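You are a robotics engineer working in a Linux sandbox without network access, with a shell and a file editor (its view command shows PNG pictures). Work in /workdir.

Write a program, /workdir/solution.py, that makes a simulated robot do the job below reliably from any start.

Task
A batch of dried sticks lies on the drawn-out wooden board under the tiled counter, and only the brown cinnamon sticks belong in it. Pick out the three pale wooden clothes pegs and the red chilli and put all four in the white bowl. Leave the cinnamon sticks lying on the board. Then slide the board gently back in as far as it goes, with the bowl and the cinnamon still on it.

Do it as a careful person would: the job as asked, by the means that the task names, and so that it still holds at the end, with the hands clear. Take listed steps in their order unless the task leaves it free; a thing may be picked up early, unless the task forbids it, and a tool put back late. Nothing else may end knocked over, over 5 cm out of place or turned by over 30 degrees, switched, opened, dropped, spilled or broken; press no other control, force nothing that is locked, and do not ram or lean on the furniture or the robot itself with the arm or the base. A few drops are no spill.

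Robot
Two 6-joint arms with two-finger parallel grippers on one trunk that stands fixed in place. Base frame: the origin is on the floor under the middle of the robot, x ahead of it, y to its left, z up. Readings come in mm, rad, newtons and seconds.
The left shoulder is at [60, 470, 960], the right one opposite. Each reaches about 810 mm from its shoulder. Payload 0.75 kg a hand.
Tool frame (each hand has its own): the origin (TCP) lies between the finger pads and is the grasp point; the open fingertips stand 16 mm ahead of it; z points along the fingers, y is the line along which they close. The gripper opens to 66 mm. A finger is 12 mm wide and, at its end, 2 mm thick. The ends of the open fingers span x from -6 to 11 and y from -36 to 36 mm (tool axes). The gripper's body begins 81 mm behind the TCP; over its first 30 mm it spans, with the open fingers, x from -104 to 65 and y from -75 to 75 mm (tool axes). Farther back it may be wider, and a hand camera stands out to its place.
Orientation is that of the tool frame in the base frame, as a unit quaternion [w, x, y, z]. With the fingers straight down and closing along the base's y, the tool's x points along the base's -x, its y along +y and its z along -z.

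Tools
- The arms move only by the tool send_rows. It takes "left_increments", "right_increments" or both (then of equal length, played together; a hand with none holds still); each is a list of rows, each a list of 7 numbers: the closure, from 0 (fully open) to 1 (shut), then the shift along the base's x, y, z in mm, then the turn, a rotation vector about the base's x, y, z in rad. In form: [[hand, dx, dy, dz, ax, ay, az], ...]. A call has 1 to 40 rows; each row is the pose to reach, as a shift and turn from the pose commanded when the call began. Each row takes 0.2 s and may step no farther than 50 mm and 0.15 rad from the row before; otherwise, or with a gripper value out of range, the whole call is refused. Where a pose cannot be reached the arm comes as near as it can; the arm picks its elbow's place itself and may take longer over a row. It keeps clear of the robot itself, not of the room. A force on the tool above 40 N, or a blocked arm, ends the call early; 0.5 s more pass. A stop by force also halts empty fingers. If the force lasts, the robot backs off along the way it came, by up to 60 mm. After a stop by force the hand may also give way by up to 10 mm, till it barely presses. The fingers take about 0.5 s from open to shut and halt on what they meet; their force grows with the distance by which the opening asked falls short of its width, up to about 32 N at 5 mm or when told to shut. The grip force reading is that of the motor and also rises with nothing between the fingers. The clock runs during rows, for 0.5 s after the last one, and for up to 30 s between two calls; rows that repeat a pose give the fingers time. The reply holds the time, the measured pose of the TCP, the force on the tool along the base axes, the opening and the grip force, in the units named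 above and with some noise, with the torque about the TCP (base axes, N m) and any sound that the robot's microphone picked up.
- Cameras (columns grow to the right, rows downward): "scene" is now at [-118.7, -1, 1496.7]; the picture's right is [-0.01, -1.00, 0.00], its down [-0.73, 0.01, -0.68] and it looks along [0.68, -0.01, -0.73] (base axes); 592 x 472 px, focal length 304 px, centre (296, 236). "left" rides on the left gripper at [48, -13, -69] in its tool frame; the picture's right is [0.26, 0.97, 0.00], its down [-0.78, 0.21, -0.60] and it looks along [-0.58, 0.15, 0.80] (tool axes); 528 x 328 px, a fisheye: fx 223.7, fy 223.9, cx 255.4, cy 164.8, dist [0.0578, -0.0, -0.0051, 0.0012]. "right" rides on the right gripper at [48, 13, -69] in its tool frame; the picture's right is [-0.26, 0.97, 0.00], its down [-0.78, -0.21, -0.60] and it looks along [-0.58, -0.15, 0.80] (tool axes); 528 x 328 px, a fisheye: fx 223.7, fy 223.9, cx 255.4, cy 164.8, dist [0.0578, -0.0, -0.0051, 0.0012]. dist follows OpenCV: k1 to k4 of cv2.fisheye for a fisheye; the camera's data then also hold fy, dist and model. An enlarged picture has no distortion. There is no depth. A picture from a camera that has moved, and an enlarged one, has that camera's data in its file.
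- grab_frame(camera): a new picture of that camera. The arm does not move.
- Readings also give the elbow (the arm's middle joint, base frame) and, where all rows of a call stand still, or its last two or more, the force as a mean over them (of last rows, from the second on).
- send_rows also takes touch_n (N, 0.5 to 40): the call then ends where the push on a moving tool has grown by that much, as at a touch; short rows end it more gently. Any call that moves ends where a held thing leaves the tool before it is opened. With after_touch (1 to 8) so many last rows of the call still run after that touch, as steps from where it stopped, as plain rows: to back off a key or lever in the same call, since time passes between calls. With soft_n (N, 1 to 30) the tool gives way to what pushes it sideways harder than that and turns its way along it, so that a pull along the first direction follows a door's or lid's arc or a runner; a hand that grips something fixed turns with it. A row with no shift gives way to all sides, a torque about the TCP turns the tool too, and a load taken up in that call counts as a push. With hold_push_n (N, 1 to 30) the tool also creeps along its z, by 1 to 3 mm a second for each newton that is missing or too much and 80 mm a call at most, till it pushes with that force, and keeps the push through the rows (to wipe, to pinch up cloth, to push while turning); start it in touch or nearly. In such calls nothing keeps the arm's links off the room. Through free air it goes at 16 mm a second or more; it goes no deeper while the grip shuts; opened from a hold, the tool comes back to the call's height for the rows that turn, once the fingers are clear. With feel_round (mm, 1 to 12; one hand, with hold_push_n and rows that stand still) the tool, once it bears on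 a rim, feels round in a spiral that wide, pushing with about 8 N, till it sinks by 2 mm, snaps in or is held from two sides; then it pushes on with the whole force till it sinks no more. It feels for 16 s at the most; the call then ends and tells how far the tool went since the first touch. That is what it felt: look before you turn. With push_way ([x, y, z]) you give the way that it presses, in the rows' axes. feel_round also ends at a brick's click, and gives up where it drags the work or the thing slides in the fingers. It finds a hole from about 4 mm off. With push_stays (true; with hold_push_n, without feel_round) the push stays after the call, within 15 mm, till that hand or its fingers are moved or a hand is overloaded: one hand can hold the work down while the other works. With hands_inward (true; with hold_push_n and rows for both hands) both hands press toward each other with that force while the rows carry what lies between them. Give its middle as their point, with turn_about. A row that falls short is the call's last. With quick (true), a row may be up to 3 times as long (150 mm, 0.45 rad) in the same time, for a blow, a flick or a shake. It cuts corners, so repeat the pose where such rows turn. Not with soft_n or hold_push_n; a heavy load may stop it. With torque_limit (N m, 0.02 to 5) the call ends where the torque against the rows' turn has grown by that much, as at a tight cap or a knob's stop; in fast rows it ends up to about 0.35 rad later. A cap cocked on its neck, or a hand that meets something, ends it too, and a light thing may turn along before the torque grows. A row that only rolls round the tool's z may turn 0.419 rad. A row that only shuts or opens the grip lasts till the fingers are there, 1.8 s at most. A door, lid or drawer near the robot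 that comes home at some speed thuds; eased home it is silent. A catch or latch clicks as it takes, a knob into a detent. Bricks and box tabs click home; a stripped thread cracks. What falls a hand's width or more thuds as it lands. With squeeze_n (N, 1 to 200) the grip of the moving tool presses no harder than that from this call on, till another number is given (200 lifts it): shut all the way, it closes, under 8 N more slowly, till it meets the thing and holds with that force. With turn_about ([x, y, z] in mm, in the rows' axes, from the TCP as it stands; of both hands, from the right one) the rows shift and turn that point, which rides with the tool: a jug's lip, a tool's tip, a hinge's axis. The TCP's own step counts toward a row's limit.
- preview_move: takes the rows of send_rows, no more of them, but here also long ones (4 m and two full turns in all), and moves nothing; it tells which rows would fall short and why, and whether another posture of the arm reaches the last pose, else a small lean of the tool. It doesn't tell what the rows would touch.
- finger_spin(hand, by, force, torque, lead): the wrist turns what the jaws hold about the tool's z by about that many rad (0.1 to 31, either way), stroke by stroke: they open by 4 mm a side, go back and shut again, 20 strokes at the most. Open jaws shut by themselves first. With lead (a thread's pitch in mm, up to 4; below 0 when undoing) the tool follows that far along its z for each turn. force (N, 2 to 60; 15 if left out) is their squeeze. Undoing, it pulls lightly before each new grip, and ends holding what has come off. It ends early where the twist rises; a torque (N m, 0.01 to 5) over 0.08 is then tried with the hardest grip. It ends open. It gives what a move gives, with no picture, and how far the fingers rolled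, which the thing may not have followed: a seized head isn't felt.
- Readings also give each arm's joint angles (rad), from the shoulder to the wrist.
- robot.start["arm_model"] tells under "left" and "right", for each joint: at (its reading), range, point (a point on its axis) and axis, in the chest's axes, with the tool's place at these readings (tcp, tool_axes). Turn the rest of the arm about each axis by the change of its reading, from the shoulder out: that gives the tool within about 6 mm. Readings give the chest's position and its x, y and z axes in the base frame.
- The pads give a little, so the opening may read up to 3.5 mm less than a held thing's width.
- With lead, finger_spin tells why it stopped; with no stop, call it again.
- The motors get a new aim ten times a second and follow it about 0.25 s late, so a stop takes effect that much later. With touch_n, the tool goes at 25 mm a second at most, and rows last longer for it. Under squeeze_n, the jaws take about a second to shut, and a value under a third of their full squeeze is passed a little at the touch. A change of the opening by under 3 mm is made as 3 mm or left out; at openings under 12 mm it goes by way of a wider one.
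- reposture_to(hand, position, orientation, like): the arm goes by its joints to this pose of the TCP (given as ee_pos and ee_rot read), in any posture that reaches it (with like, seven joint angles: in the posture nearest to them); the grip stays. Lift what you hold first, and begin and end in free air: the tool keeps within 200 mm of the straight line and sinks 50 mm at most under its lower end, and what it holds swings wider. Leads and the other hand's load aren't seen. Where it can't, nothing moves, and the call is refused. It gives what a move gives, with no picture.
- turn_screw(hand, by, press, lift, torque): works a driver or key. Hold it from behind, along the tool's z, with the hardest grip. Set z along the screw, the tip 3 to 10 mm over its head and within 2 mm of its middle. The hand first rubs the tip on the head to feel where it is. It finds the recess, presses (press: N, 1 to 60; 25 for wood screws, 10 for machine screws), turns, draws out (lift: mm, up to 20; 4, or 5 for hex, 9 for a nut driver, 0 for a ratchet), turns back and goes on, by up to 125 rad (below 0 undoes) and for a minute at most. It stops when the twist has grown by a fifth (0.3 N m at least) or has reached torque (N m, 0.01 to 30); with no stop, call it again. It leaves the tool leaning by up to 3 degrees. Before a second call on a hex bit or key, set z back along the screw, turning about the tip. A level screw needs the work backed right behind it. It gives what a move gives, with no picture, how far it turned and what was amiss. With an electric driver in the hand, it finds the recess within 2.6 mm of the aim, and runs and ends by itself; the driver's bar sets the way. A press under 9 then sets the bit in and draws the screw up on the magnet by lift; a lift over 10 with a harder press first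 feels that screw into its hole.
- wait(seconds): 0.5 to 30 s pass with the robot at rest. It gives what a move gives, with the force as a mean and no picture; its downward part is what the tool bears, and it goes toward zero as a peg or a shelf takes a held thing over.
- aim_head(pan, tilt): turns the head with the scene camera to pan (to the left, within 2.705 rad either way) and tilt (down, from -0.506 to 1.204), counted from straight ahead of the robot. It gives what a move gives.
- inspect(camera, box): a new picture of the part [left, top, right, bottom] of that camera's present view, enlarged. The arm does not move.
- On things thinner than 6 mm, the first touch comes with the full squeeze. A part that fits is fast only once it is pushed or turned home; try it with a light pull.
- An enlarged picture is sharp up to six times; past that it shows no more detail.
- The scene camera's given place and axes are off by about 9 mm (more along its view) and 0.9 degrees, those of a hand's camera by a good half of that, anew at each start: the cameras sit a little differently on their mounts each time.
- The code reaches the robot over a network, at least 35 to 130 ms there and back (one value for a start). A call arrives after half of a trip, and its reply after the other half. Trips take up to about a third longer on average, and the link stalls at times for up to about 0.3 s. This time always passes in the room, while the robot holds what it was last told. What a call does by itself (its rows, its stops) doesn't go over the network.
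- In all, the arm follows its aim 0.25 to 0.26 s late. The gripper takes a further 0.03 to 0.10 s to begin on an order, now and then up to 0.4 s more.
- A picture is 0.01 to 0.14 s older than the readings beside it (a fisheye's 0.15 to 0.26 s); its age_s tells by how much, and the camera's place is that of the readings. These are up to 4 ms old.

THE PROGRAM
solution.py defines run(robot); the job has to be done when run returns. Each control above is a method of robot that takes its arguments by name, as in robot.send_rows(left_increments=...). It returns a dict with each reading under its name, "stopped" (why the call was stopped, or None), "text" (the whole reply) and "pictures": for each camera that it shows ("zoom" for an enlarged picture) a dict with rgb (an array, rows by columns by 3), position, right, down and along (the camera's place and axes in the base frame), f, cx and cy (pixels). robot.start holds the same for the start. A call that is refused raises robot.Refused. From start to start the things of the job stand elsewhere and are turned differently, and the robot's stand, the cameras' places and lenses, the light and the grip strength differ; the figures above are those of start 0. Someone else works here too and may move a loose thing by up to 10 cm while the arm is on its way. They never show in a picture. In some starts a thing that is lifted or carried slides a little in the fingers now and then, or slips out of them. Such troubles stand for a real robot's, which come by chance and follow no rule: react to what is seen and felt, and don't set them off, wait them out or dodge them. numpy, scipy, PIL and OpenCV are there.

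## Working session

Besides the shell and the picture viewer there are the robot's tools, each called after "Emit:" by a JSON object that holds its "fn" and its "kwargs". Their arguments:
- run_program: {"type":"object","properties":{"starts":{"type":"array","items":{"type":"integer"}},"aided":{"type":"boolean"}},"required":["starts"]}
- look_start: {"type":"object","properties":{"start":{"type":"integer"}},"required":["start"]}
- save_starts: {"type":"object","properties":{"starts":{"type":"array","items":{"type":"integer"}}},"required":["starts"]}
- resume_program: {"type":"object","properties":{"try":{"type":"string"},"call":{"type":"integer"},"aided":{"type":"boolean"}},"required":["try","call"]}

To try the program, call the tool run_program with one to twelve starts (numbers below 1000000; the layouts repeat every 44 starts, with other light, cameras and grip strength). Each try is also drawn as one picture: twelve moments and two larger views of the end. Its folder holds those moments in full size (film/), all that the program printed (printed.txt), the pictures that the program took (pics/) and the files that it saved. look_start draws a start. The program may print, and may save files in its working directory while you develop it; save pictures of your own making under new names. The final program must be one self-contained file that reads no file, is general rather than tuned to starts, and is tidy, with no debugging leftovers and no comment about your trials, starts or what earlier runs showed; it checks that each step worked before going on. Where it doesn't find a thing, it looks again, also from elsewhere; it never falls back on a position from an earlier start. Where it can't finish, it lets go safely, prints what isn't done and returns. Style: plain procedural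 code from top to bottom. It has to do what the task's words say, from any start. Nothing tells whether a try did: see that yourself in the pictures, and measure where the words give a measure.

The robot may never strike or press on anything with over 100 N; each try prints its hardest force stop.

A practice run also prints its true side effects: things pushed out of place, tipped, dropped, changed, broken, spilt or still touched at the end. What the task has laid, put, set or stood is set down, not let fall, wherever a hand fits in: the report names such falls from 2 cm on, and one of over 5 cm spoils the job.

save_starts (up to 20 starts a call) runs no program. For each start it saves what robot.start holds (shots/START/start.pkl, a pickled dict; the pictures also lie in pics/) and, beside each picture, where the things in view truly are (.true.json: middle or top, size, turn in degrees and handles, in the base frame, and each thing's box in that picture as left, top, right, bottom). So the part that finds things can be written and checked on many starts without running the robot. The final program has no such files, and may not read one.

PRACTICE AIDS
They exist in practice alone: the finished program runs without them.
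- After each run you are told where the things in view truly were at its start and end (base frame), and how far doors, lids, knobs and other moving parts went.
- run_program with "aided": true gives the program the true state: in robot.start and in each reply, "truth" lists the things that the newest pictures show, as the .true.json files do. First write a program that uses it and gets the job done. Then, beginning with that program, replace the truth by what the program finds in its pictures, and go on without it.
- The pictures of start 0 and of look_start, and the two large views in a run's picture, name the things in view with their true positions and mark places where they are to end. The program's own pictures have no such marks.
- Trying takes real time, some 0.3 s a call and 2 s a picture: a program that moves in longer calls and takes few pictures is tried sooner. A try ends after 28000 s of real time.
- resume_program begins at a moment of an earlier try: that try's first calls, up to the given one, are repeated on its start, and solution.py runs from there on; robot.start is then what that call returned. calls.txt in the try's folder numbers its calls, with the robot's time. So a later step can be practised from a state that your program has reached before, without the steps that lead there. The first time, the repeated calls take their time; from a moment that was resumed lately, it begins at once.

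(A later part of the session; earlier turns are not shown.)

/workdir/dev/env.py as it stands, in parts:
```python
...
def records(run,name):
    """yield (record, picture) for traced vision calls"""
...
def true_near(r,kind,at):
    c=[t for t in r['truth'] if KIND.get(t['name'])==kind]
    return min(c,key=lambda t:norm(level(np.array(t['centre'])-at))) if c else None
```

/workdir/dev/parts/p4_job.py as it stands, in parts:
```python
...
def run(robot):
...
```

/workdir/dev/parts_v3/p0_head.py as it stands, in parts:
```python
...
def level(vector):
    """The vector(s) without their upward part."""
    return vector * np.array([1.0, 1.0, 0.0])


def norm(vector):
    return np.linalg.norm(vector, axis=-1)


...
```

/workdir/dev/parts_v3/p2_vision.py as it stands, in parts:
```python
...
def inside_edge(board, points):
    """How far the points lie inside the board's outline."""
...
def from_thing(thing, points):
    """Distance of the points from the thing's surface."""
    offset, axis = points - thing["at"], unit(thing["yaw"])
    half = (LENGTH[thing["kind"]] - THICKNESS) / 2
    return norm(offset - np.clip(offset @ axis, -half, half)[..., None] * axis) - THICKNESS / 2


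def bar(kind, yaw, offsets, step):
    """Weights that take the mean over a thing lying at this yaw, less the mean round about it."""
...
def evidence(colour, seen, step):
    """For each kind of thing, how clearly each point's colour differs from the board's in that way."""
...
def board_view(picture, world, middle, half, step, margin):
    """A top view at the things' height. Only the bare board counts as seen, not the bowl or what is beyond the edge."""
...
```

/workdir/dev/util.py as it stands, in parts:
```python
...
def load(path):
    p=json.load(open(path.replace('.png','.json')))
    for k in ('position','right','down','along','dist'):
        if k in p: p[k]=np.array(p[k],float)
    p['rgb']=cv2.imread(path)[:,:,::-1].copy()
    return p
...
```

```bash
cd /workdir; cat dev/parts/p4_job.py; cat dev/dbg.py dev/build.sh dev/ed.py
```

```text
# ---------------------------------------------------------------- looking

def overview(robot, scene):
    """An enlarged picture of the board from the head camera, whose distance is corrected."""
    return advanced(robot.inspect(camera="scene", box=scene["box"])["pictures"]["zoom"], scene["advance"])


def hand_picture(robot, hand):
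    """A picture from the hand's camera, with the part that the lens and the fingers leave clear."""
    latest.update(robot.grab_frame(camera=hand))
    picture = latest["pictures"][hand]
    rows, columns = np.indices(picture["rgb"].shape[:2])
    covered = np.hypot(columns - picture["cx"], rows - picture["cy"]) > 1.15 * picture["f"]
    fingers = gripper_points(latest[f"{hand}_opening"])[0]
    for side in (-1, 1):
        covered |= fill_hull(rows.shape, project(picture, carried(fingers[side * fingers[:, 1] > 0], *pose(hand))))
    return dict(picture, clear=~grow(covered, 10))


def sight_bowl(robot, hand, world):
    """The middle of the bowl's rim as this hand finds it from where it is, or None."""
    picture, position = hand_picture(robot, hand), pose(hand)[0]
    rough = find_bowl(picture, world, world["bowl"], 130.0)[0]
    guesses = [world["bowl"], *[cast(picture, rough, RIM_HEIGHT + error) for error in (-16.0, -4.0, 8.0)]]
    middle, normal, fit = max((fit_rim(picture, guess) for guess in guesses), key=lambda rim: rim[2])
    return position + Rotation.from_rotvec(np.cross(normal, UP)).apply(middle - position) if fit > 0.4 else None


def find_board(robot):
    """Turn the head until the board is in view, and measure it. Gives None if it is nowhere."""
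    for pan, tilt in ((0.05, 0.78), (0.4, 0.8), (-0.35, 0.8), (0.05, 0.6)):
        robot.aim_head(pan=pan, tilt=tilt)
        picture = robot.grab_frame(camera="scene")["pictures"]["scene"]
        rough = spot_board(picture)
        inward, left = board_axes(rough)
        depth, side = np.array([(-70, 0), (10, 250), (10, -250), (200, 380), (200, -380), (560, 360), (560, -360)]).T
        corners = project(picture, rough["front"] + np.outer(depth, inward) + np.outer(side, left))
        size = np.array(picture["rgb"].shape[1::-1])
        box = [int(value) for value in (*np.clip(corners.min(0), 0, size - 20), *np.clip(corners.max(0), 20, size))]
        board = fit_board(overview(robot, {"box": box, "advance": 0.0}), rough)
        if board["fit"] > 0.6:
            return dict(board, box=box)
    return None


def measure_slide(picture, scene):
    """How far the board has gone in since it was first seen."""
    wood, inward = woodness(picture), board_axes(scene)[0]
    points, normals = board_outline(scene, picture["position"])
    nose = normals @ inward < -0.5
    slides = np.arange(-60.0, scene["counter"] - 100.0)
    fits = [edge_contrast(picture, wood, points[nose] + slide * inward, normals[nose], 5.0).mean() for slide in slides]
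    return slides[np.argmax(fits)]


def shift_world(world, offset):
    world["front"], world["bowl"] = world["front"] + offset, world["bowl"] + offset
    world["offset"] = world["offset"] + offset
    for thing in world["things"]:
        thing["at"] = thing["at"] + offset


def note_bowl(scene, world):
    """Keep track of the bowl's own place on the board, which goes along where someone else moves the bowl."""
    here = np.array(on_board(world, world["bowl"]))
    if scene["bowl_seen"] is not None and norm(here - scene["bowl_seen"]) > 22.0:
        scene["bowl_place"] = scene["bowl_place"] + here - scene["bowl_seen"]
    scene["bowl_seen"], world["bowl_place"] = here, scene["bowl_place"]


def survey(robot, scene):
    """Where the board, the bowl and the things are now, as the hands would find them. None without a bowl."""
    for hand in SHOULDER:
        park(robot, hand)
    for _ in range(3):
        picture = overview(robot, scene)
        slid, inward = measure_slide(picture, scene), board_axes(scene)[0]
        world = {"front": scene["front"] + slid * inward, "heading": scene["heading"], "counter": scene["counter"] - slid,
                 "slid": slid, "in_bowl": scene["in_bowl"], "offset": np.zeros(3)}
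        world["bowl"], fit = find_bowl(picture, world, world["front"] + 230.0 * inward, 330.0)
        if fit > 0.45:
            note_bowl(scene, world)
            world["things"] = find_things(picture, world, 5.0)
            shift_world(world, np.median(scene["offsets"] or np.zeros((1, 3)), 0))
            return world
    return None


def strays_among(scene, world, things):
    """The pegs and chillies among these things, each with the hands that have tried to take it there."""
    strays = []
    for thing in things:
        if thing["kind"] in WANTED:
            thing["tried"] = [hand for hand, place in scene["tried"] if norm(place - on_board(world, thing["at"])) < 15.0]
            missing = scene["in_bowl"].count(thing["kind"]) < WANTED[thing["kind"]]
            if thing["fit"] > SURE_FIT[thing["kind"]] or (missing and len(thing["tried"]) < 2):
                strays.append(thing)
    return strays


def look_behind_bowl(robot, scene, world):
    """Look for pegs and chilli with the hands' cameras, from either side of the bowl."""
    for hand in SHOULDER:
        outward = level(world["bowl"] + 80.0 * unit(0.0) - SHOULDER[hand])
        heading = bearing(outward)
        place = SHOULDER[hand] + min(norm(outward) - 130.0, 640.0) * unit(heading) + 30.0 * UP
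        closure[hand] = 0.0
        swing(robot, hand, place, attitude(heading, 0.45))
        strays = strays_among(scene, world, find_things(hand_picture(robot, hand), world, 18.0))
        park(robot, hand)
        if strays:
            return strays
    return []


# ---------------------------------------------------------------- pegs and chilli

def holding(hand):
    return 3.0 < latest[f"{hand}_opening"] < 17.0


def close_in(robot, scene, world, thing, grasp):
    """Bring the open fingers just over the thing, under the hand's camera. Gives the grasp as it stands then, or None."""
    hand, height, radius = grasp["hand"], FAR_HEIGHT, 60.0
    closure[hand] = 1.0 - grasp["opening"] / FULL_OPENING
    if not swing(robot, hand, hover(grasp["position"], grasp["rotation"], height), grasp["rotation"]):
        return None
    for _ in range(6):
        seen = find_again(hand_picture(robot, hand), world, thing, radius)
        miss = level(seen["at"] - thing["at"])
        moved = abs(np.sin(seen["yaw"] - thing["yaw"])) > 0.4 or (norm(miss) > 28.0 and not thing["tried"])
        if moved or seen["fit"] < 0.7 * SURE_FIT[thing["kind"]]:
            return None
        shift_world(world, miss)
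        thing["yaw"] = seen["yaw"]
        earlier, grasp = grasp, plan_grasp(hand, world, thing, keep=grasp)
        if np.isinf(grasp["cost"]):
            # Distances are what a low camera tells least well, and along the thing they matter little.
            shift_world(world, -(miss @ unit(thing["yaw"])) * unit(thing["yaw"]))
            grasp = plan_grasp(hand, world, thing, keep=earlier)
        if np.isinf(grasp["cost"]):
            return None
        scene["offsets"].append(world["offset"])
        closure[hand] = 1.0 - grasp["opening"] / FULL_OPENING
        position, rotation = pose(hand)
        astray = norm(level(hover(grasp["position"], grasp["rotation"], height) - position))
        if height == NEAR_HEIGHT and astray < 7.0 and norm(turn_between(rotation, grasp["rotation"])) < 0.12:
            return grasp
        height, radius = max(height - 45.0, NEAR_HEIGHT), 30.0
        if not settle(robot, hand, hover(grasp["position"], grasp["rotation"], height), grasp["rotation"], tolerance=height / 5):
            return None
    return None


def pick(robot, thing, grasp):
    """Go down till the fingertips touch the board, and lift the thing. Gives the hold, or None."""
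    hand = grasp["hand"]
    lower(robot, hand, grasp["position"] - 14.0 * UP, grasp["rotation"])
    hold = hold_of(thing["kind"], pose(hand)[1], grasp["offset"])
    shut(robot, hand, SQUEEZE[thing["kind"]])
    if not holding(hand):
        open_to(robot, hand, grasp["opening"])
        return None
    rise(robot, hand, CLEAR_HEIGHT)
    return hold if holding(hand) else None


def let_go(robot, hand):
    """Open a little and draw the fingers out. Tells whether they held the thing till then."""
    held = holding(hand)
    open_to(robot, hand, RELEASE_OPENING)
    rise(robot, hand, CLEAR_HEIGHT)
    return held


def put_in_bowl(robot, hand, world, hold):
    """Carry the held thing to the bowl under the hand's camera, and lay it in. Tells whether it did."""
    height = FAR_HEIGHT
    for _ in range(12):
        release = plan_release(hand, world, hold)
        if np.isinf(release["cost"]) or not holding(hand):
            return False
        over = hover(release["position"], release["rotation"], height)
        if height == FAR_HEIGHT:
            rise(robot, hand, CLEAR_HEIGHT)
            arrived = swing(robot, hand, over, release["rotation"])
        else:
            arrived = settle(robot, hand, over, release["rotation"], tolerance=height / 5)
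        if not arrived:
            height = FAR_HEIGHT
        elif height > NEAR_HEIGHT:
            bowl = sight_bowl(robot, hand, world)
            if bowl is None:
                return False
            miss, world["bowl"] = norm(bowl - world["bowl"]), bowl
            if miss > 35.0:
                height = FAR_HEIGHT
            elif miss < 12.0 or height == FAR_HEIGHT:
                height = max(height - 45.0, NEAR_HEIGHT)
        elif lower(robot, hand, release["position"], release["rotation"]) < 20.0:
            return let_go(robot, hand)
        else:
            height = FAR_HEIGHT
    return False


def lay_on_board(robot, hand, world, hold, grasp):
    """Lay the held thing down on a free place that the other hand reaches, or else back where it was."""
    rise(robot, hand, CLEAR_HEIGHT)
    relay = plan_relay(hand, world, hold, grasp["rotation"])
    position, rotation = ((grasp if np.isinf(relay["cost"]) else relay)[key] for key in ("position", "rotation"))
    swing(robot, hand, hover(position, rotation, FAR_HEIGHT), rotation)
    if holding(hand):
        settle(robot, hand, hover(position, rotation, NEAR_HEIGHT), rotation, tolerance=8.0)
        lower(robot, hand, position - 8.0 * UP, rotation)
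    let_go(robot, hand)


def choose(world, strays):
    """The thing to take next with its grasp, and whether that hand reaches into the bowl."""
    to_bowl = {hand: plan_release(hand, world, hold_of("peg", attitude(0.0, 0.45), 0.0))["cost"] for hand in SHOULDER}
    limit = min(max(7.0, min(to_bowl.values())), 15.0)
    options = []
    for thing in strays:
        later = 10.0 * (thing["kind"] != "chilli") + 30.0 * (thing["fit"] < SURE_FIT[thing["kind"]])
        for hand in SHOULDER:
            grasp, direct, tries = plan_grasp(hand, world, thing), to_bowl[hand] <= limit, thing["tried"].count(hand)
            cost = grasp["cost"] + later + (0.3 * to_bowl[hand] if direct else 12.0) + (2.0 * tries ** 2 if tries < 4 else np.inf)
            options.append((cost, thing, grasp, direct))
    return min(options, key=lambda option: option[0])


def sort_things(robot, scene):
    """Put the pegs and the chilli in the bowl. Gives what isn't done, or None."""
    for _ in range(30):
        world = survey(robot, scene)
        if world is None:
            return "the bowl was not found"
        strays = strays_among(scene, world, world["things"])
        if not strays and len(scene["in_bowl"]) < sum(WANTED.values()):
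            strays = look_behind_bowl(robot, scene, world)
            world["things"] += strays
        if not strays:
            return None
        cost, thing, grasp, direct = choose(world, strays)
        if (np.isinf(cost) or not direct) and draw_bowl(robot, scene, world):
            continue
        if np.isinf(cost):
            return f"a {thing['kind']} lies where no hand can take it"
        hand = grasp["hand"]
        scene["tried"].append((hand, np.array(on_board(world, thing["at"]))))
        grasp = close_in(robot, scene, world, thing, grasp)
        hold = grasp and pick(robot, thing, grasp)
        if hold is None:
            continue
        world["things"] = [other for other in world["things"] if other is not thing]
        if direct and put_in_bowl(robot, hand, world, hold):
            scene["in_bowl"].append(thing["kind"])
        elif holding(hand):
            lay_on_board(robot, hand, world, hold, grasp)
    return "a peg or the chilli is still on the board"


# ---------------------------------------------------------------- the bowl and the board

def hook_bowl(robot, world, hook):
    """Reach into the bowl under the hand's camera and pull. Tells whether the hand got as far as the bowl."""
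    hand, position, rotation, shift = (hook[key] for key in ("hand", "position", "rotation", "shift"))
    closure[hand] = 1.0 - HOOK_OPENING / FULL_OPENING
    if not swing(robot, hand, hover(position, rotation, 90.0), rotation):
        return False
    for height, doubt in ((55.0, 35.0), (36.0, 22.0)):
        bowl = sight_bowl(robot, hand, world)
        if bowl is None or norm(level(bowl - world["bowl"])) > doubt:
            return False
        position, world["bowl"] = position + bowl - world["bowl"], bowl
        if not settle(robot, hand, hover(position, rotation, height), rotation, tolerance=height / 7):
            return False
    if lower(robot, hand, position, rotation) < 8.0:
        send(robot, hand, [[0.0, 0.0, 12.0, 0.0, 0.0, 0.0]])    # takes up the play of the joints
        for share in np.linspace(0.0, 1.0, int(norm(shift) / 20.0) + 2)[1:]:
            if not glide(robot, hand, position + share * shift, rotation, step=7.0):
                break
        glide(robot, hand, pose(hand)[0] + 6.0 * UP - 12.0 * shift / norm(shift), rotation, step=7.0)
    return True


def draw_bowl(robot, scene, world):
    """Where the bowl would stop the board early, draw it forward on the board. Tells whether that was tried."""
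    length = plan_draw(world, 3.0 + 1.5 * scene["draws"])
    if length is None or scene["draws"] >= 9:
        return False
    # A long way is gone in two draws, so that the second can straighten the bowl.
    length -= 90.0 * (length > 130.0)
    hook = min((plan_hook(hand, world, length) for hand in SHOULDER), key=lambda plan: plan["cost"])
    if np.isinf(hook["cost"]):
        return False
    scene["draws"] += 1
    way, goal = np.sign(length), scene["bowl_seen"][0] - length
    allowance = scene["allowance"].get((hook["hand"], way), 0.0)
    hook["shift"] *= 1.0 + allowance / norm(hook["shift"])
    if hook_bowl(robot, world, hook):
        scene["bowl_seen"] = None
        lost = way * (scene["bowl_seen"][0] - goal) if survey(robot, scene) else np.inf
        # A hand loses much the same part of the way each time, unless its finger has slipped out.
        if lost < 22.0:
            scene["allowance"][hook["hand"], way] = np.clip(allowance + 0.8 * lost, -8.0, 25.0)
    return True


def make_room(robot, scene):
    """Set the bowl where it lets the board go in farthest. Gives what isn't done, or None."""
    while True:
        world = survey(robot, scene)
        if world is None:
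            return "the bowl was not found"
        if not draw_bowl(robot, scene, world):
            return None


def push_board(robot, scene, world, goal):
    """Push the board in slowly, watching its edge, till it has slid this far. Tells whether it met its stop first."""
    push = min((plan_push(hand, world, goal - world["slid"]) for hand in SHOULDER), key=lambda plan: plan["cost"])
    if np.isinf(push["cost"]):
        return False
    hand, rotation, inward = push["hand"], push["rotation"], board_axes(world)[0]
    start = push["position"] - PUSH_RUN_UP * inward
    closure[hand] = 1.0
    if not (swing(robot, hand, hover(start, rotation, 130.0), rotation) and settle(robot, hand, start, rotation, tolerance=8.0)
            and settle(robot, hand, start + 25.0 * inward, rotation, tolerance=6.0)):
        return False
    slid, pressed, home = world["slid"], 0.0, False
    for _ in range(40):
        gone = (pose(hand)[0] - start) @ inward
        slipped_off = gone - (slid - world["slid"]) > PUSH_RUN_UP + 45.0
        if slid > goal - 2.0 or slipped_off or home or pressed > 40.0:
            break
        step = np.clip(0.5 * (goal - slid), 4.0, 25.0)
        if not glide(robot, hand, start + (gone + step) * inward, rotation, step=step / 4):
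            pressed = np.inf
        gain = (pose(hand)[0] - start) @ inward - gone
        pressed = pressed + step - gain if gain < 0.35 * step else 0.0
        slid = measure_slide(overview(robot, scene), scene)
        home = pressed > 11.0 and scene["counter"] - slid < BOARD_HOME + 16.0
    glide(robot, hand, pose(hand)[0] - 60.0 * inward, rotation)
    return home


def slide_board_in(robot, scene):
    """Slide the board in till it meets its stop or the bowl allows no more. Gives what isn't done, or None."""
    world = survey(robot, scene)
    if world is None:
        return "the bowl was not found"
    goal = world["slid"] + max(travel_left(world, world["bowl"], LEEWAY) - 3.0, 0.0)
    for _ in range(4):
        home = push_board(robot, scene, world, goal)
        world = survey(robot, scene)
        if world is None:
            return "the bowl is no longer seen on the board"
        if home:
            return None
        if world["slid"] > goal - 8.0:
            short = world["counter"] - BOARD_HOME
            return f"the bowl keeps the board about {short:.0f} mm from its stop" if short > 10.0 else None
    return "the board would not slide in all the way"


def do_job(robot):
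    """Gives what isn't done, or None."""
    for hand in SHOULDER:
        park(robot, hand)
    scene = find_board(robot)
    if scene is None:
        return "the board was not found"
    scene.update(offsets=[], tried=[], in_bowl=[], draws=0, allowance={}, bowl_place=np.zeros(2), bowl_seen=np.zeros(2))
    # Drawing the bowl forward may uncover something, so the board is looked over once more.
    problem = sort_things(robot, scene) or make_room(robot, scene) or sort_things(robot, scene)
    if problem:
        return f"{problem}, so the board stays out"
    if len(scene["in_bowl"]) < sum(WANTED.values()):
        print(f"Only {len(scene['in_bowl'])} things were laid in the bowl, but no other peg or chilli is to be seen on the board.")
    return slide_board_in(robot, scene)


def run(robot):
    latest.update(robot.start)
    closure.update(left=0.0, right=0.0)
    try:
        problem = do_job(robot)
    except robot.Refused as refusal:
        problem = f"the robot refused a step ({refusal})"
    for hand in SHOULDER:
        if closure[hand] == 1.0 and holding(hand):
            position, rotation = pose(hand)
            lower(robot, hand, level(position) + BOARD_TOP * UP, rotation)
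            let_go(robot, hand)
        park(robot, hand)
    if problem:
        print(f"Not done: {problem}.")


# ================= debug wrapper (practice only)
import functools, pickle, time, traceback
np.set_printoptions(precision=1, suppress=True, linewidth=200)
LOG = open("log.txt", "w"); REC = []
def log(*a): print(*a, file=LOG, flush=True)
def _ang(R):
    a = Rotation.from_matrix(R).as_euler('ZXY', degrees=True); return (round(a[0]), round((360 - a[2]) % 360 - 180), round(a[1]))
def _fmt(v):
        return '{' + ' '.join(f"{k}={_fmt(x)}" for k, x in v.items() if k not in ('rgb', 'clear', 'right', 'down', 'along', 'dist', 'box', 'offsets')) + '}'
    if isinstance(v, (list, tuple)): return '[' + ', '.join(_fmt(x) for x in v) + ']'
    if isinstance(v, np.ndarray): return str(_ang(v)) if v.shape == (3, 3) else str(v)
    if isinstance(v, (float, np.floating)): return f"{v:.2f}"
    return str(v)
class Spy:
    def __init__(s, r): s.r = r; s.n = 0; s.truth = {}
    def __getattr__(s, k):
        f = getattr(s.r, k)
        if k in ('start', 'Refused'): return f
        def g(**kw):
            r = f(**kw); s.n += 1
            if r.get('truth') and r.get('pictures'):
                s.truth = r['truth']
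                log('      TRUTH', ' '.join(f"{t['name'].split()[-1]}{[round(x) for x in t['centre']]}{t.get('yaw', t.get('now'))}" + (f"T{t['tilt']}" if t.get('tilt') else '') for t in s.truth))
            if k == 'send_rows':
                h = 'left' if 'left_increments' in kw else 'right'; rows = kw[h + '_increments']
                extra = [l for l in r['text'].split('\n') if not l.startswith(('left_', 'right_', 'chest', 'head', 'clock', 'left joints', 'right joints'))]
                log(f"   #{s.n} t{r['clock']:.0f} {h[0]} n{len(rows)} d{np.array(rows[-1][1:4])} a{np.degrees(rows[-1][4:])} -> {np.array(r[h+'_ee_pos'])} F{np.array(r[h+'_wrist_force'])} op{r[h+'_opening']} g{r[h+'_grasp_force']}", r['stopped'] or '', ' '.join(extra)[:300])
                CALLS.append((s.n, h, rows, {k: v for k, v in r.items() if k.startswith(h) or k in ('clock', 'stopped')}))
                if r['stopped'] or any(w in r['text'] for w in ('thud', 'knock', 'clink', 'heard')): print(f"#{s.n}", (r['stopped'] or ' '.join(extra))[:90])
            else: log(f"   #{s.n} {k} {kw}")
            return r
        return g
CALLS = []
def _trace(name):
    f = globals()[name]
    @functools.wraps(f)
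    def g(*a, **k):
        if name in BIG: log(f"> {name}", _fmt([x for x in a[1:] if not (isinstance(x, dict) and ('things' in x or 'box' in x))]))
        snap = pickle.dumps([({kk: vv for kk, vv in x.items() if kk not in ('rgb', 'clear')} if isinstance(x, dict) else x) for x in a]) if name in KEEP else None
        r = f(*a, **k)
        if name in KEEP: REC.append(dict(name=name, call=SPY.n, args=pickle.loads(snap), result=r, truth=SPY.truth, latest={k: v for k, v in latest.items() if k.startswith(('left', 'right'))}))
        log(f"< {name}", _fmt(r))
        if name in SAY and (not r or name in ('lay_on_board', 'look_behind_bowl')): print(f"#{SPY.n} {name}", _fmt(r)[:100])
        return r
    globals()[name] = g
BIG = ('close_in', 'pick', 'put_in_bowl', 'lay_on_board', 'draw_bowl', 'hook_bowl', 'push_board', 'lower', 'settle', 'look_behind_bowl')
KEEP = ('find_again', 'find_bowl', 'find_things', 'measure_slide')
SAY = ('close_in', 'hook_bowl', 'pick', 'put_in_bowl', 'lay_on_board', 'look_behind_bowl')
for _n in BIG + ('find_board', 'survey', 'find_again', 'find_bowl', 'find_things', 'measure_slide', 'plan_relay', 'shut', 'plan_draw', 'plan_hook', 'sight_bowl', 'fit_rim', 'plan_push', 'choose'): _trace(_n)
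_run = run
def run(robot):
    global SPY
    SPY = Spy(robot); t0 = time.time()
    try: _run(SPY)
    except Exception: traceback.print_exc(); print(traceback.format_exc()[-900:])
    print('calls', SPY.n, 'clock', latest['clock'], 'real', round(time.time() - t0))
    pickle.dump(dict(rec=REC, calls=CALLS), open('rec.pkl', 'wb'))
#!/bin/bash
cd /workdir/dev; cat parts/p[0-4]_*.py > ../solution.py
[ "$1" = dbg ] && cat dbg.py >> ../solution.py
python3 -m py_compile ../solution.py && wc -l ../solution.py; rm -rf ../__pycache__
import re
def sub(f,a,b,n=1):
    f='/workdir/dev/parts/'+f; s=open(f).read(); assert s.count(a)==n,(f,a,s.count(a)); open(f,'w').write(s.replace(a,b))
def subfn(f,name,new):
    f='/workdir/dev/parts/'+f; s=open(f).read(); m=re.search(r'^def '+name+r'\(.*?(?=^def |^# ---|\Z)',s,re.S|re.M); assert m,name
    open(f,'w').write(s[:m.start()]+(new.strip('\n')+'\n\n\n' if new.strip() else '')+s[m.end():])
H,A,V,P,J='p0_head.py','p1_arm.py','p2_vision.py','p3_plan.py','p4_job.py'
```

```bash
cd /workdir; ls runs; cat dev/lv.sh dev/lb.sh dev/tv7.py dev/tv8.py dev/env.py dev/t_seq.py
```

```text
002_start1
005_start0
006_start0
007_start0
008_start0
009_start24
010_start24
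011_start1
012_start14
012_start20
012_start22
012_start23
012_start29
012_start3
012_start33
012_start38
012_start41
012_start43
012_start7
012_start9
013_start24
014_start15
015_start1
015_start26
015_start41
015_start9
016_start9
017_start9
018_start9
019_start9
020_start9
021_start49
021_start51
021_start53
021_start65
021_start67
021_start73
021_start75
021_start77
021_start82
021_start83
021_start86
021_start88
022_start0
022_start1
022_start10
022_start11
022_start2
022_start3
022_start4
022_start5
022_start6
022_start7
022_start8
022_start9
023_start111
023_start45
023_start46
023_start47
023_start48
023_start50
023_start52
023_start54
023_start55
023_start58
023_start62
023_start76
#!/bin/bash
# lv.sh RUNDIR FROM TO [truth pattern] : log between two call numbers
awk -v a=$2 -v b=$3 '{ if (match($0,/^   #[0-9]+ /)) n=substr($0,5,RLENGTH-5)+0 } n>=a && n<=b {print}' $1/log.txt | grep -v "^< find_things\|^< survey\|^< measure\|^< settle\|^> settle\|^< fit_rim\|^< find_bowl\|grab_frame\|inspect" | sed -e 's/stops so far.*//' -e 's/  */ /g' | awk '/TRUTH/{ if ($0==last) next; last=$0 } {print}' | cut -c1-${W:-230}
#!/bin/bash
# bowl draws of a run
python3 - "$1" <<'PY'
import re,sys
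last=None
for l in open(sys.argv[1]+'/log.txt'):
    m=re.search(r'TRUTH.*bowl\[(\d+), (-?\d+), (\d+)\](\S+)',l)
    if m: x,y=int(m[1]),int(m[2]); cur=f"true u{(x+y)*.7071:.0f} v{(y-x)*.7071:.0f} {m[4]}"
    if l.startswith('< survey'):
        m=re.search(r'front=\[\s*(\S+)\s+(\S+).*counter=(\S+) slid=(\S+).*bowl=\[\s*(\S+)\s+(\S+).*bowl_place=\[(.*?)\]',l)
        if m:
            fx,fy,bx,by=map(float,(m[1],m[2],m[5],m[6])); sv=f"seen u{(bx-fx+by-fy)*.7071:.0f} v{(by-fy-bx+fx)*.7071:.0f} place[{m[7]}] counter {m[3]} slid {m[4]}"
    if l.startswith('< plan_draw'): print(cur,'|',sv,'|',l.strip())
    if l.startswith('< plan_hook') and 'inf' not in l: print('      ',re.sub(r'position=\[.*?\] ','',l.strip()))
    if l.startswith('< sight_bowl None'): print('       sight None')
PY
exec(open('/workdir/dev/env.py').read())
ims=[]
for spec in sys.argv[1:]:
  run,calls=spec.split(':'); calls=list(map(int,calls.split(',')))
  for r,p in records('/workdir/runs/'+run,'find_again'):
    if r['call'] not in calls: continue
    _,w,t,rad=r['args']; pts,col,seen=board_view(p,w,t['at'],80,0.5,2.0); pr=evidence(*board_view(p,w,t['at'],80,1.0,2.0)[1:],1.0)[t['kind']]
    a=np.clip(np.exp(col)*(.5+.5*seen[...,None]),0,255).astype(np.uint8).copy(); b=cv2.resize(np.dstack([pr*255]*3).astype(np.uint8),a.shape[:2])
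    s=find_again(p,w,t,rad)
    for k in(-1,1): cv2.circle(a,tuple((2*(s['at']+k*unit(s['yaw'])*LENGTH[t['kind']]/2-pts[0,0]))[:2].round().astype(int).tolist()),3,(0,255,0),-1)
    cv2.putText(a,f"{run[4:]} {r['call']} {s['fit']:.2f}",(3,14),0,.5,(255,255,255),1)
    raw=cv2.resize((p['rgb']*(.6+.4*p['clear'][...,None])).astype(np.uint8),(517,321))
    ims.append(np.hstack([raw,a,b]))
ims+=[ims[0]*0]*(-len(ims)%2)
M=np.vstack([np.hstack(ims[i:i+2]) for i in range(0,len(ims),2)])
util.save('/workdir/dev/m0.png',cv2.resize(M,None,fx=.8,fy=.8,interpolation=cv2.INTER_AREA))
exec(open('/workdir/dev/env.py').read())
ims=[]
for spec in sys.argv[1:]:
  run,thr=spec.split(':'); best=[]
  for r,p in records('/workdir/runs/'+run,'find_things'):
    for t in r['result']:
      if t['kind']=='peg' and float(thr)<t['fit']<.5: best.append((t['fit'],r,p,t))
  seenp=[]
  for fit,r,p,t in sorted(best,key=lambda x:-x[0]):
    if any(norm(t['at']-q)<30 for q in seenp) or len(seenp)>3: continue
    seenp.append(t['at']); _,w,m=r['args']
    pts,col,seen=board_view(p,w,t['at'],110,1.0,m); pr=evidence(col,seen,1.0)['peg']
    a=np.clip(np.exp(col)*(.6+.4*seen[...,None]),0,255).astype(np.uint8).copy(); b=np.dstack([pr*255]*3).astype(np.uint8)
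    for k in(-1,1): cv2.circle(a,tuple(((t['at']+k*unit(t['yaw'])*45-pts[0,0]))[:2].round().astype(int).tolist()),2,(0,255,0),-1)
    cv2.putText(a,f"{run[9:]} {r['hand']} {r['call']} {fit:.2f}",(3,14),0,.5,(255,255,255),1)
    ims.append(np.vstack([a,b]))
ims+=[ims[0]*0]*(-len(ims)%8)
util.save('/workdir/dev/m0.png',np.vstack([np.hstack(ims[i:i+8]) for i in range(0,len(ims),8)]))
import sys,time,pickle,json,glob,os; sys.path.insert(0,'/workdir/dev')
import util
exec(''.join(open(f).read() for f in sorted(glob.glob('/workdir/dev/parts/p[0-4]_*.py'))))
np.set_printoptions(precision=1, suppress=True, linewidth=200)
KIND={'dolly peg':'peg','dried chilli':'chilli','cinnamon stick':'cinnamon','soup bowl':'bowl'}
class Fake:
    def __init__(s,p,h): s.p=p; s.h=h
    def grab_frame(s,camera): return {'pictures':{s.h:s.p}}
def records(run,name):
    """yield (record, picture) for traced vision calls"""
    D=pickle.load(open(run+'/rec.pkl','rb'))
    files=[(f,json.load(open(f))) for f in sorted(glob.glob(run+'/pics/*.json')) if not f.endswith('true.json') and '/000_' not in f and not f.endswith('scene.json')]
    calls=sorted({r['call'] for r in D['rec']})
    files=files[1:]
    if len(files)!=len(calls): print('mismatch',run,len(files),len(calls))
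    for r in D['rec']:
        if r['name']!=name: continue
        f=files[calls.index(r['call'])][0][:-5]+'.png'; p=util.load(f); h=f[:-4].split('_')[-1]
        if h!='zoom':
            latest.update(r['latest']); p=hand_picture(Fake(p,h),h)
        else: p['position']=r['args'][0]['position']
        r['hand']=h; r['file']=f
        yield r,p
def true_near(r,kind,at):
    c=[t for t in r['truth'] if KIND.get(t['name'])==kind]
    return min(c,key=lambda t:norm(level(np.array(t['centre'])-at))) if c else None
exec(open('/workdir/dev/tp.py').read().split("if __name__")[0])
def gaps(w,t,g):
    st=[o for o in w['things'] if o['kind']=='cinnamon']
    R=g['rotation']; ax=np.cross(R[:,1],UP); ax/=norm(ax)
    a0=unit(t['yaw']); a0=a0*np.sign(a0@ax); skew=np.arctan2(np.cross(a0,ax)[2],a0@ax)
    pt=t['at']+g['offset']*a0; h=(LENGTH[t['kind']]-THICKNESS)/2
    s=np.linspace(-h,h,9)-g['offset']
    sw=[min(from_thing(o,pt+s[:,None]*unit(bearing(a0)+k*skew)).min() for o in st)-6 for k in (0,.5,1)]
    f=carried(gripper_points(g['opening'])[0][:48],g['position'],R)
    return np.degrees(skew),sw[0],min(sw),min(from_thing(o,f).min() for o in st)
W=seen_worlds()
for s in map(int,sys.argv[1:] or W):
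    w=W[s]; o=[]
    for t in w['things']: t['fit']=1; t['tried']=[]
    while True:
        strays=[t for t in w['things'] if t['kind']!='cinnamon']
        if not strays: break
        c,t,g,d=choose(w,strays)
        if np.isinf(c): o.append('INF'); break
        sk,g0,g1,gf=gaps(w,t,g)
        flag=g['cost']>3 or g1<12 or gf<12 or not d
        o.append(f"{t['kind'][0]}{g['hand'][0]}"+('' if d else ' RELAY')+(f" c{g['cost']:.1f} {ang(g['rotation'])[1:]} sk{sk:.0f} op{g['opening']:.0f} off{g['offset']:.0f} gap{g0:.0f}>{g1:.0f} f{gf:.0f}" if flag else ''))
        w['things']=[x for x in w['things'] if x is not t]; w['in_bowl'].append(t['kind'])
    print(s,' | '.join(o),flush=True)
```

```bash
cd /workdir/dev; cp -r parts parts_v4; nproc; cat > tv9.py <<'EOF'
exec(open('/workdir/dev/env.py').read())
from multiprocessing import Pool
def against(value,seen,step):
    value = np.where(seen, value - np.median(value[seen]), 0.0)
    coarse = np.clip(value * 200 + 128, 0, 255).astype(np.uint8)
    return (value - (cv2.medianBlur(coarse, 2 * int(24 / step) + 1) - 128.0) / 200) * seen
def job(run):
    out=[]
    for r,p in records(run,'find_things'):
        _,w,m=r['args']
        for t in r['result']:
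            if t['kind']!='peg': continue
            pts,col,seen=board_view(p,w,t['at'],110,1.5,m)
            if seen.sum()<100: continue
            pr=evidence(col,seen,1.5)['peg']
            body=(from_thing(t,pts)<0)&(pr>.3)
            if body.sum()<5: continue
            v=[np.median(against(col[...,k],seen,1.5)[body]) for k in range(3)]
            q=true_near(r,'peg',t['at'])
            d=norm(level(np.array(q['centre'])-t['at'])) if q else 999
            ok=d<45 and q['centre'][2]<815 and norm(level(np.array(q['centre'])-w['bowl']))>55
            out.append((run[-11:],r['call'],r['hand'],t['fit'],ok,d,*v,float(inside_edge(w,t['at'])),float(norm(level(t['at']-w['bowl'])))))
    return out
if __name__=='__main__':
    R=sum(Pool(4).map(job,sorted(glob.glob('/workdir/runs/02[123]_*'))),[])
    pickle.dump(R,open('/tmp/pegs.pkl','wb'))
    for hand in ('zoom','left','right'):
      for ok in (True,False):
        a=np.array([x[3:] for x in R if x[4]==ok and x[2]==hand],float)
        if len(a): print(hand,ok,len(a),'fit',np.percentile(a[:,0],[0,5,50,95,100]).round(2).tolist(),*[c+str(np.percentile(a[:,3+k],[0,5,50,95,100]).round(2).tolist()) for k,c in enumerate('RGB')])
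EOF
time python3 tv9.py
```

```text
2
zoom True 266 fit [0.29, 0.56, 0.69, 0.78, 0.83] R[-0.31, -0.21, 0.08, 0.29, 0.43] G[-0.26, -0.16, 0.19, 0.47, 0.62] B[-0.29, -0.01, 0.41, 0.8, 0.97]
zoom False 42 fit [0.25, 0.25, 0.3, 0.43, 0.76] R[-0.86, -0.69, -0.36, 0.11, 0.19] G[-0.75, -0.65, -0.31, 0.2, 0.25] B[-0.42, -0.36, -0.16, 0.36, 0.47]
left False 9 fit [0.27, 0.28, 0.31, 0.33, 0.33] R[0.08, 0.08, 0.09, 0.09, 0.09] G[0.12, 0.12, 0.12, 0.13, 0.13] B[0.25, 0.25, 0.26, 0.26, 0.27]
right False 37 fit [0.27, 0.28, 0.32, 0.44, 0.44] R[0.0, 0.0, 0.0, 0.01, 0.01] G[0.03, 0.03, 0.04, 0.06, 0.06] B[0.07, 0.09, 0.11, 0.14, 0.15]
real	0m4.985s
user	0m7.251s
sys	0m0.988s
```

```bash
cd /workdir/dev; python3 - <<'EOF'
import pickle,numpy as np
R=pickle.load(open('/tmp/pegs.pkl','rb'))
f=lambda x:' '.join(f'{v:.2f}' if isinstance(v,(float,np.floating)) else str(v) for v in x)
print('true dark/weak');[print(f(x)) for x in R if x[4] and (x[8]<0.08 or x[3]<.5)]
print('false');[print(f(x)) for x in R if not x[4] and x[2]=='zoom']
EOF
```

```text
true dark/weak
021_start49 68 zoom 0.74 True 6.10 -0.18 -0.14 0.06 161.78 187.34
021_start49 68 zoom 0.69 True 4.73 -0.23 -0.19 0.04 71.11 236.49
021_start49 99 zoom 0.73 True 6.74 -0.19 -0.15 0.06 166.73 183.32
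021_start51 97 zoom 0.79 True 26.94 -0.00 0.04 0.08 104.59 126.17
021_start53 142 zoom 0.63 True 3.84 -0.14 -0.06 0.07 148.33 179.94
021_start65 6 zoom 0.75 True 5.60 -0.16 -0.10 0.03 95.83 215.43
021_start65 78 zoom 0.74 True 0.75 -0.20 -0.16 0.00 94.87 203.38
021_start67 39 zoom 0.67 True 5.72 -0.01 0.03 0.05 250.93 157.59
021_start67 39 zoom 0.57 True 0.96 -0.11 -0.07 -0.03 60.62 145.20
021_start67 68 zoom 0.61 True 3.00 -0.16 -0.09 -0.08 63.15 141.64
021_start67 100 zoom 0.59 True 6.45 -0.18 -0.12 -0.17 63.47 149.17
021_start67 118 zoom 0.57 True 6.84 -0.27 -0.20 -0.29 70.52 149.37
021_start73 6 zoom 0.69 True 9.77 -0.24 -0.18 0.03 88.27 162.65
021_start73 37 zoom 0.73 True 18.84 -0.13 -0.09 0.01 39.72 179.15
021_start73 37 zoom 0.69 True 9.58 -0.18 -0.14 0.02 92.30 149.12
021_start77 62 zoom 0.75 True 6.41 -0.12 -0.08 0.06 112.94 140.26
021_start77 62 zoom 0.62 True 4.05 -0.29 -0.23 -0.07 67.74 181.60
021_start82 6 zoom 0.45 True 4.69 -0.10 -0.02 0.15 20.28 217.36
021_start82 37 zoom 0.48 True 3.61 -0.09 0.00 0.25 14.79 222.23
021_start82 66 zoom 0.47 True 13.74 0.23 0.40 0.68 26.65 210.24
021_start82 94 zoom 0.45 True 6.13 -0.12 -0.03 0.11 20.10 217.57
021_start82 112 zoom 0.45 True 7.46 -0.12 -0.02 0.17 14.93 208.75
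021_start86 6 zoom 0.71 True 12.93 0.00 0.04 0.06 68.71 198.65
021_start86 38 zoom 0.69 True 17.51 0.03 0.06 0.08 74.02 172.47
021_start86 47 zoom 0.69 True 12.23 -0.01 0.03 0.05 68.46 198.34
021_start86 102 zoom 0.70 True 12.63 0.01 0.04 0.07 68.81 198.63
021_start86 121 zoom 0.70 True 6.22 -0.00 0.04 0.07 61.87 183.89
023_start45 6 zoom 0.48 True 5.02 0.17 0.32 0.57 14.15 167.41
023_start45 38 zoom 0.49 True 23.95 0.14 0.28 0.51 26.80 147.38
023_start46 118 zoom 0.29 True 10.12 -0.01 0.07 0.22 124.09 115.22
023_start50 6 zoom 0.61 True 4.19 -0.11 -0.07 -0.10 19.10 180.11
023_start50 33 zoom 0.63 True 5.66 -0.14 -0.09 -0.09 16.95 184.46
023_start50 62 zoom 0.65 True 13.93 -0.08 -0.04 -0.01 7.82 195.01
023_start50 90 zoom 0.65 True 9.79 -0.31 -0.23 -0.10 27.79 172.86
023_start52 6 zoom 0.70 True 4.77 -0.28 -0.22 -0.14 172.94 191.05
023_start54 6 zoom 0.79 True 6.32 -0.17 -0.12 0.04 90.74 229.90
023_start54 6 zoom 0.60 True 2.39 -0.26 -0.17 0.00 28.48 188.65
023_start54 33 zoom 0.81 True 9.41 -0.29 -0.26 -0.13 137.80 223.44
023_start54 33 zoom 0.78 True 8.42 -0.18 -0.13 0.02 90.94 227.83
023_start54 33 zoom 0.60 True 5.81 -0.25 -0.17 0.01 23.80 194.85
023_start54 62 zoom 0.78 True 2.04 -0.17 -0.13 0.00 85.71 235.55
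023_start54 62 zoom 0.60 True 3.80 -0.26 -0.18 0.01 29.09 189.25
023_start54 92 zoom 0.60 True 1.65 -0.27 -0.19 0.01 26.77 191.68
023_start54 113 zoom 0.58 True 10.79 -0.19 -0.10 0.08 36.07 124.74
023_start55 6 zoom 0.76 True 4.02 -0.09 -0.06 0.05 110.78 146.82
023_start58 32 zoom 0.70 True 6.75 -0.17 -0.12 -0.05 63.75 173.27
023_start58 32 zoom 0.68 True 6.16 -0.27 -0.21 -0.09 19.36 198.21
023_start58 59 zoom 0.67 True 10.99 -0.30 -0.25 -0.13 23.36 193.07
023_start76 80 zoom 0.74 True 8.01 0.02 0.05 0.05 59.31 192.13
023_start76 129 zoom 0.74 True 7.92 0.01 0.04 0.07 57.25 185.15
false
021_start49 6 zoom 0.27 False 124.15 -0.36 -0.30 -0.15 122.78 86.10
021_start49 144 zoom 0.32 False 73.13 -0.29 -0.26 -0.16 82.82 93.51
021_start49 174 zoom 0.31 False 66.64 -0.12 -0.08 -0.03 79.72 90.72
021_start49 175 zoom 0.28 False 55.27 -0.14 -0.10 -0.05 81.08 82.59
021_start49 176 zoom 0.31 False 75.45 -0.17 -0.13 -0.07 78.47 97.36
021_start49 177 zoom 0.31 False 55.75 -0.14 -0.10 -0.04 80.59 83.09
021_start51 245 zoom 0.25 False 201.23 0.04 0.08 0.23 8.43 199.09
021_start53 262 zoom 0.26 False 69.44 -0.69 -0.65 -0.42 4.36 73.53
021_start65 6 zoom 0.30 False 164.30 -0.36 -0.31 -0.18 236.79 74.45
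021_start65 35 zoom 0.76 False 75.18 0.12 0.24 0.47 83.92 227.99
021_start65 35 zoom 0.75 False 76.57 -0.06 0.00 0.13 35.42 266.30
021_start65 78 zoom 0.26 False 67.33 -0.30 -0.26 -0.15 219.05 74.50
021_start65 105 zoom 0.26 False 65.82 -0.37 -0.33 -0.18 224.96 72.18
021_start65 109 zoom 0.25 False 59.26 -0.60 -0.54 -0.35 255.59 61.64
021_start65 136 zoom 0.27 False 67.88 -0.29 -0.25 -0.15 219.86 74.61
021_start65 273 zoom 0.34 False 69.94 -0.60 -0.56 -0.36 3.41 75.35
021_start77 185 zoom 0.28 False 102.92 0.19 0.25 0.36 -6.47 124.92
021_start82 225 zoom 0.28 False 208.47 0.07 0.13 0.33 -3.67 215.65
021_start83 227 zoom 0.27 False 160.72 0.11 0.14 0.14 14.04 163.35
/022_start4 6 zoom 0.34 False 118.28 -0.60 -0.53 -0.32 190.61 84.23
023_start45 94 zoom 0.36 False 77.74 -0.67 -0.61 -0.26 6.02 87.42
023_start45 95 zoom 0.35 False 82.94 -0.39 -0.35 -0.11 2.47 92.97
023_start45 121 zoom 0.35 False 68.57 -0.73 -0.66 -0.30 11.26 77.12
023_start45 154 zoom 0.33 False 77.78 -0.86 -0.75 -0.36 16.05 89.58
023_start45 231 zoom 0.26 False 69.89 -0.24 -0.20 0.04 9.71 86.98
023_start46 117 zoom 0.29 False 47.78 0.06 0.20 0.42 70.05 147.64
023_start46 221 zoom 0.31 False 186.51 0.02 0.05 0.16 15.94 180.90
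023_start48 164 zoom 0.25 False 302.06 0.04 0.08 0.18 11.41 308.78
023_start54 259 zoom 0.44 False 143.39 0.05 0.08 0.19 13.67 150.74
023_start54 279 zoom 0.40 False 145.88 0.07 0.10 0.21 15.87 153.00
023_start54 289 zoom 0.37 False 145.14 0.06 0.09 0.19 14.98 152.35
023_start62 6 zoom 0.39 False 83.24 -0.65 -0.55 -0.29 164.87 90.62
023_start62 31 zoom 0.32 False 77.36 -0.56 -0.49 -0.27 159.46 92.76
023_start62 63 zoom 0.32 False 73.17 -0.55 -0.48 -0.26 159.35 83.34
023_start62 93 zoom 0.30 False 77.32 -0.63 -0.56 -0.32 165.02 90.01
023_start62 103 zoom 0.28 False 65.93 -0.66 -0.59 -0.34 168.83 75.54
023_start62 114 zoom 0.26 False 71.57 -0.57 -0.51 -0.26 158.77 77.57
023_start62 141 zoom 0.30 False 81.58 -0.52 -0.46 -0.22 158.55 92.60
023_start62 172 zoom 0.29 False 81.65 -0.62 -0.54 -0.30 160.01 94.79
023_start62 173 zoom 0.30 False 82.01 -0.59 -0.52 -0.25 159.67 95.18
023_start62 174 zoom 0.30 False 82.87 -0.63 -0.55 -0.29 160.44 96.67
023_start62 175 zoom 0.27 False 73.23 -0.55 -0.50 -0.28 158.09 80.99
```

```bash
cd /workdir; W=200 dev/lv.sh runs/023_start46 112 135 | grep -v "^   #" | cut -c1-260; cd dev; cat > tv10.py <<'EOF'
exec(open('/workdir/dev/env.py').read())
from multiprocessing import Pool
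def against(value,seen,step):
    value = np.where(seen, value - np.median(value[seen]), 0.0)
    coarse = np.clip(value * 200 + 128, 0, 255).astype(np.uint8)
    return (value - (cv2.medianBlur(coarse, 2 * int(24 / step) + 1) - 128.0) / 200) * seen
def job(run):
    out=[]
    for r,p in records(run,'find_things'):
        _,w,m=r['args']
        if r['hand']!='zoom': continue
        for t in r['result']:
            if t['kind']!='peg': continue
            pts,col,seen=board_view(p,w,t['at'],110,1.5,m)
            pr=evidence(col,seen,1.5)['peg']; g=against(col[...,1],seen,1.5); b=against(col[...,2],seen,1.5)
            B=bar('peg',t['yaw'],pts-t['at'],1.5)
            q=true_near(r,'peg',t['at'])
            d=norm(level(np.array(q['centre'])-t['at'])) if q else 999
            ok=t['fit']>.7 or d<45 and q['centre'][2]<815 and norm(level(np.array(q['centre'])-w['bowl']))>55
            out.append((ok,*[(B*pr*k).sum() for k in (1,g>-.45,g>-.55,b>-.3,b>-.2)]))
    return out
if __name__=='__main__':
    R=np.array(sum(Pool(2).map(job,sorted(glob.glob('/workdir/runs/02[123]_*'))),[]))
    for ok in (1,0):
        a=R[R[:,0]==ok,1:]
        for k in range(a.shape[1]): print(ok,k,np.percentile(a[:,k],[0,1,3,5,10,50,75,90,100]).round(2).tolist(),(a[:,k]>.25).sum(),(a[:,k]>.45).sum())
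EOF
python3 tv10.py
```

```text
 #112 t166 l n4 d[-12.3 -14.6 -5.7] a[0.2 0.3 0.1] -> [470.6 -26.2 870.3] F[-19.6 24.9 0.2] op48.2 g0.5 
 #113 t168 l n5 d[-16.8 -12.5 -12.5] a[1.3 0.9 0.1] -> [452.5 -39.6 858. ] F[-11. 16.9 2.2] op48.2 g0.6 
 #114 t169 l n3 d[8.3 8.7 6. ] a[-0.1 0.2 0.2] -> [458.6 -33.1 858.9] F[-5.5 8.7 0.8] op48.2 g0.1 
< hook_bowl True
 #115 t171 l n7 d[-9.9 12.6 80.1] a[0. 0. 0.] -> [448.4 -20.1 914.3] F[-2. 3.3 -8.9] op48.1 g0.1 
 #116 t175 l n16 d[-198.4 460.1 195.7] a[ 9.9 16.1 58. ] -> [ 257.9 433.5 1145.4] F[10.9 -3. 9.3] op48.1 g0.1 
 TRUTH chilli[532, 8, 810]-45.0 bowl[533, 11, 830]-56.0 peg[528, 7, 822]-50.0 peg[512, -1, 828]-52.0T68 peg[600, -68, 805]-107.0 board[693, 179, 786]200.0
< draw_bowl True
< choose [41.46, {kind=peg at=[606.5 -70. 806. ] yaw=1.14 fit=0.29 tried=[]}, {hand=right position=[599.7 -89.8 815.5] rotation=(77, 40, 0) opening=46.00 offset=-10.80 cost=1.19}, True]
> close_in [{kind=peg at=[606.5 -70. 806. ] yaw=1.14 fit=0.29 tried=[]}, {hand=right position=[599.7 -89.8 815.5] rotation=(77, 40, 0) opening=46.00 offset=-10.80 cost=1.19}]
 #119 t182 r n19 d[ 333.7 280.7 -197.4] a[ 26.2 -34.2 73.7] -> [ 580.2 -165.8 913.8] F[-19.3 -7. 1. ] op46.1 g0.0 
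 TRUTH chilli[532, 8, 810]-45.0 bowl[533, 11, 830]-56.0 peg[528, 7, 822]-50.0 peg[512, -1, 828]-52.0T68 peg[600, -68, 805]-107.0 board[693, 179, 786]200.0 stick[733, 12, 804]-45.0 stick[769, 47, 804]-
< find_again {kind=peg at=[607.7 -58. 806. ] yaw=1.25 fit=0.69}
 #121 t185 r n6 d[ 7.4 46.9 -39. ] a[ 5. -2.9 -5.9] -> [ 589.6 -117.7 877.9] F[-0.7 -2.7 5. ] op46.1 g0.0 
< find_again {kind=peg at=[607.6 -64. 806. ] yaw=1.26 fit=0.53}
 #123 t186 r n4 d[ 7.4 21.2 -33.1] a[-0.2 1. 0.1] -> [594. -96.9 841.5] F[-21.2 -10.9 3.5] op46.1 g0.0 
< find_again {kind=peg at=[614.7 -50. 806. ] yaw=1.22 fit=0.60}
 #125 t188 r n3 d[ 8.9 14.9 3.3] a[ 0.2 -0.1 -2.2] -> [602.6 -81.3 844.9] F[-21.3 -12.1 4.7] op34.0 g0.0 
< find_again {kind=peg at=[606.5 -69.2 806. ] yaw=1.26 fit=0.49}
 #127 t190 r n3 d[ -6.6 -20.3 -0.1] a[-0.2 -0.3 2.4] -> [592.9 -99.6 821.8] F[23.4 11.5 -7. ] op45.9 g0.2 
 #128 t191 r n3 d[ 3.1 -2. 23. ] a[ 0.8 -1.5 0. ] -> [ 596.4 -103. 840.9] F[19.2 9.5 -7.8] op46.1 g0.0 
< find_again {kind=peg at=[609.4 -64.3 806. ] yaw=1.24 fit=0.58}
< close_in {hand=right position=[602.2 -85.2 814.8] rotation=(71, 45, 0) opening=46.00 offset=-10.80 cost=1.15}
> pick [{kind=peg at=[609.4 -64.3 806. ] yaw=1.24 fit=0.29 tried=[]}, {hand=right position=[602.2 -85.2 814.8] rotation=(71, 45, 0) opening=46.00 offset=-10.80 cost=1.15}]
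> lower [right, [602.2 -85.2 800.8], (71, 45, 0)]
 #130 t193 r n5 d[ 5.8 17.8 -12. ] a[ 0.2 -0.2 -1. ] -> [604.3 -86. 855.4] F[-20.5 -11.1 3.3] op46.1 g0.1 
 #131 t194 r n4 d[ -2.1 0.8 -12. ] a[-0.6 1.6 -0.1] -> [603.9 -84.1 844. ] F[-23. -11.1 2.2] op46.1 g0.1 
 #132 t195 r n4 d[ -1.7 -1.1 -12. ] a[-0.3 0.4 0.3] -> [603.3 -85.2 834.1] F[6.1 1.2 5.5] op46.1 g0.1 
 #133 t197 r n4 d[ -1.1 0. -12. ] a[ 0. 0.3 -0. ] -> [603. -84.7 824.1] F[0.8 0.5 5.6] op46.1 g0.0 
 #134 t198 r n3 d[-0.8 -0.5 -9.3] a[-0. 0.2 -0.1] -> [604.1 -84. 822.3] F[2. 0.2 9.7] op46.1 g0.4 
 #135 t199 r n3 d[-1.9 -1.2 -8.6] a[-0.7 0.3 0.2] -> [604.5 -83.9 822.1] F[ 3.9 -0.4 12.8] op46.3 g0.5 
1 0 [-0.36, -0.32, -0.29, -0.27, -0.25, 0.03, 0.45, 0.67, 0.81] 121 79
1 1 [-0.36, -0.32, -0.29, -0.27, -0.25, 0.03, 0.45, 0.67, 0.79] 120 78
1 2 [-0.36, -0.32, -0.29, -0.27, -0.25, 0.03, 0.45, 0.67, 0.8] 121 78
1 3 [-0.36, -0.31, -0.29, -0.26, -0.25, 0.04, 0.45, 0.66, 0.78] 122 78
1 4 [-0.36, -0.31, -0.28, -0.26, -0.24, 0.04, 0.45, 0.66, 0.78] 121 78
0 0 [-0.15, -0.12, -0.09, -0.09, -0.07, -0.01, 0.07, 0.18, 0.36] 3 0
0 1 [-0.15, -0.11, -0.09, -0.07, -0.05, -0.01, 0.03, 0.08, 0.15] 0 0
0 2 [-0.15, -0.11, -0.09, -0.07, -0.07, -0.01, 0.05, 0.09, 0.17] 0 0
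0 3 [-0.15, -0.11, -0.09, -0.07, -0.05, -0.0, 0.05, 0.1, 0.17] 0 0
0 4 [-0.15, -0.11, -0.09, -0.07, -0.02, -0.01, 0.03, 0.07, 0.13] 0 0
```

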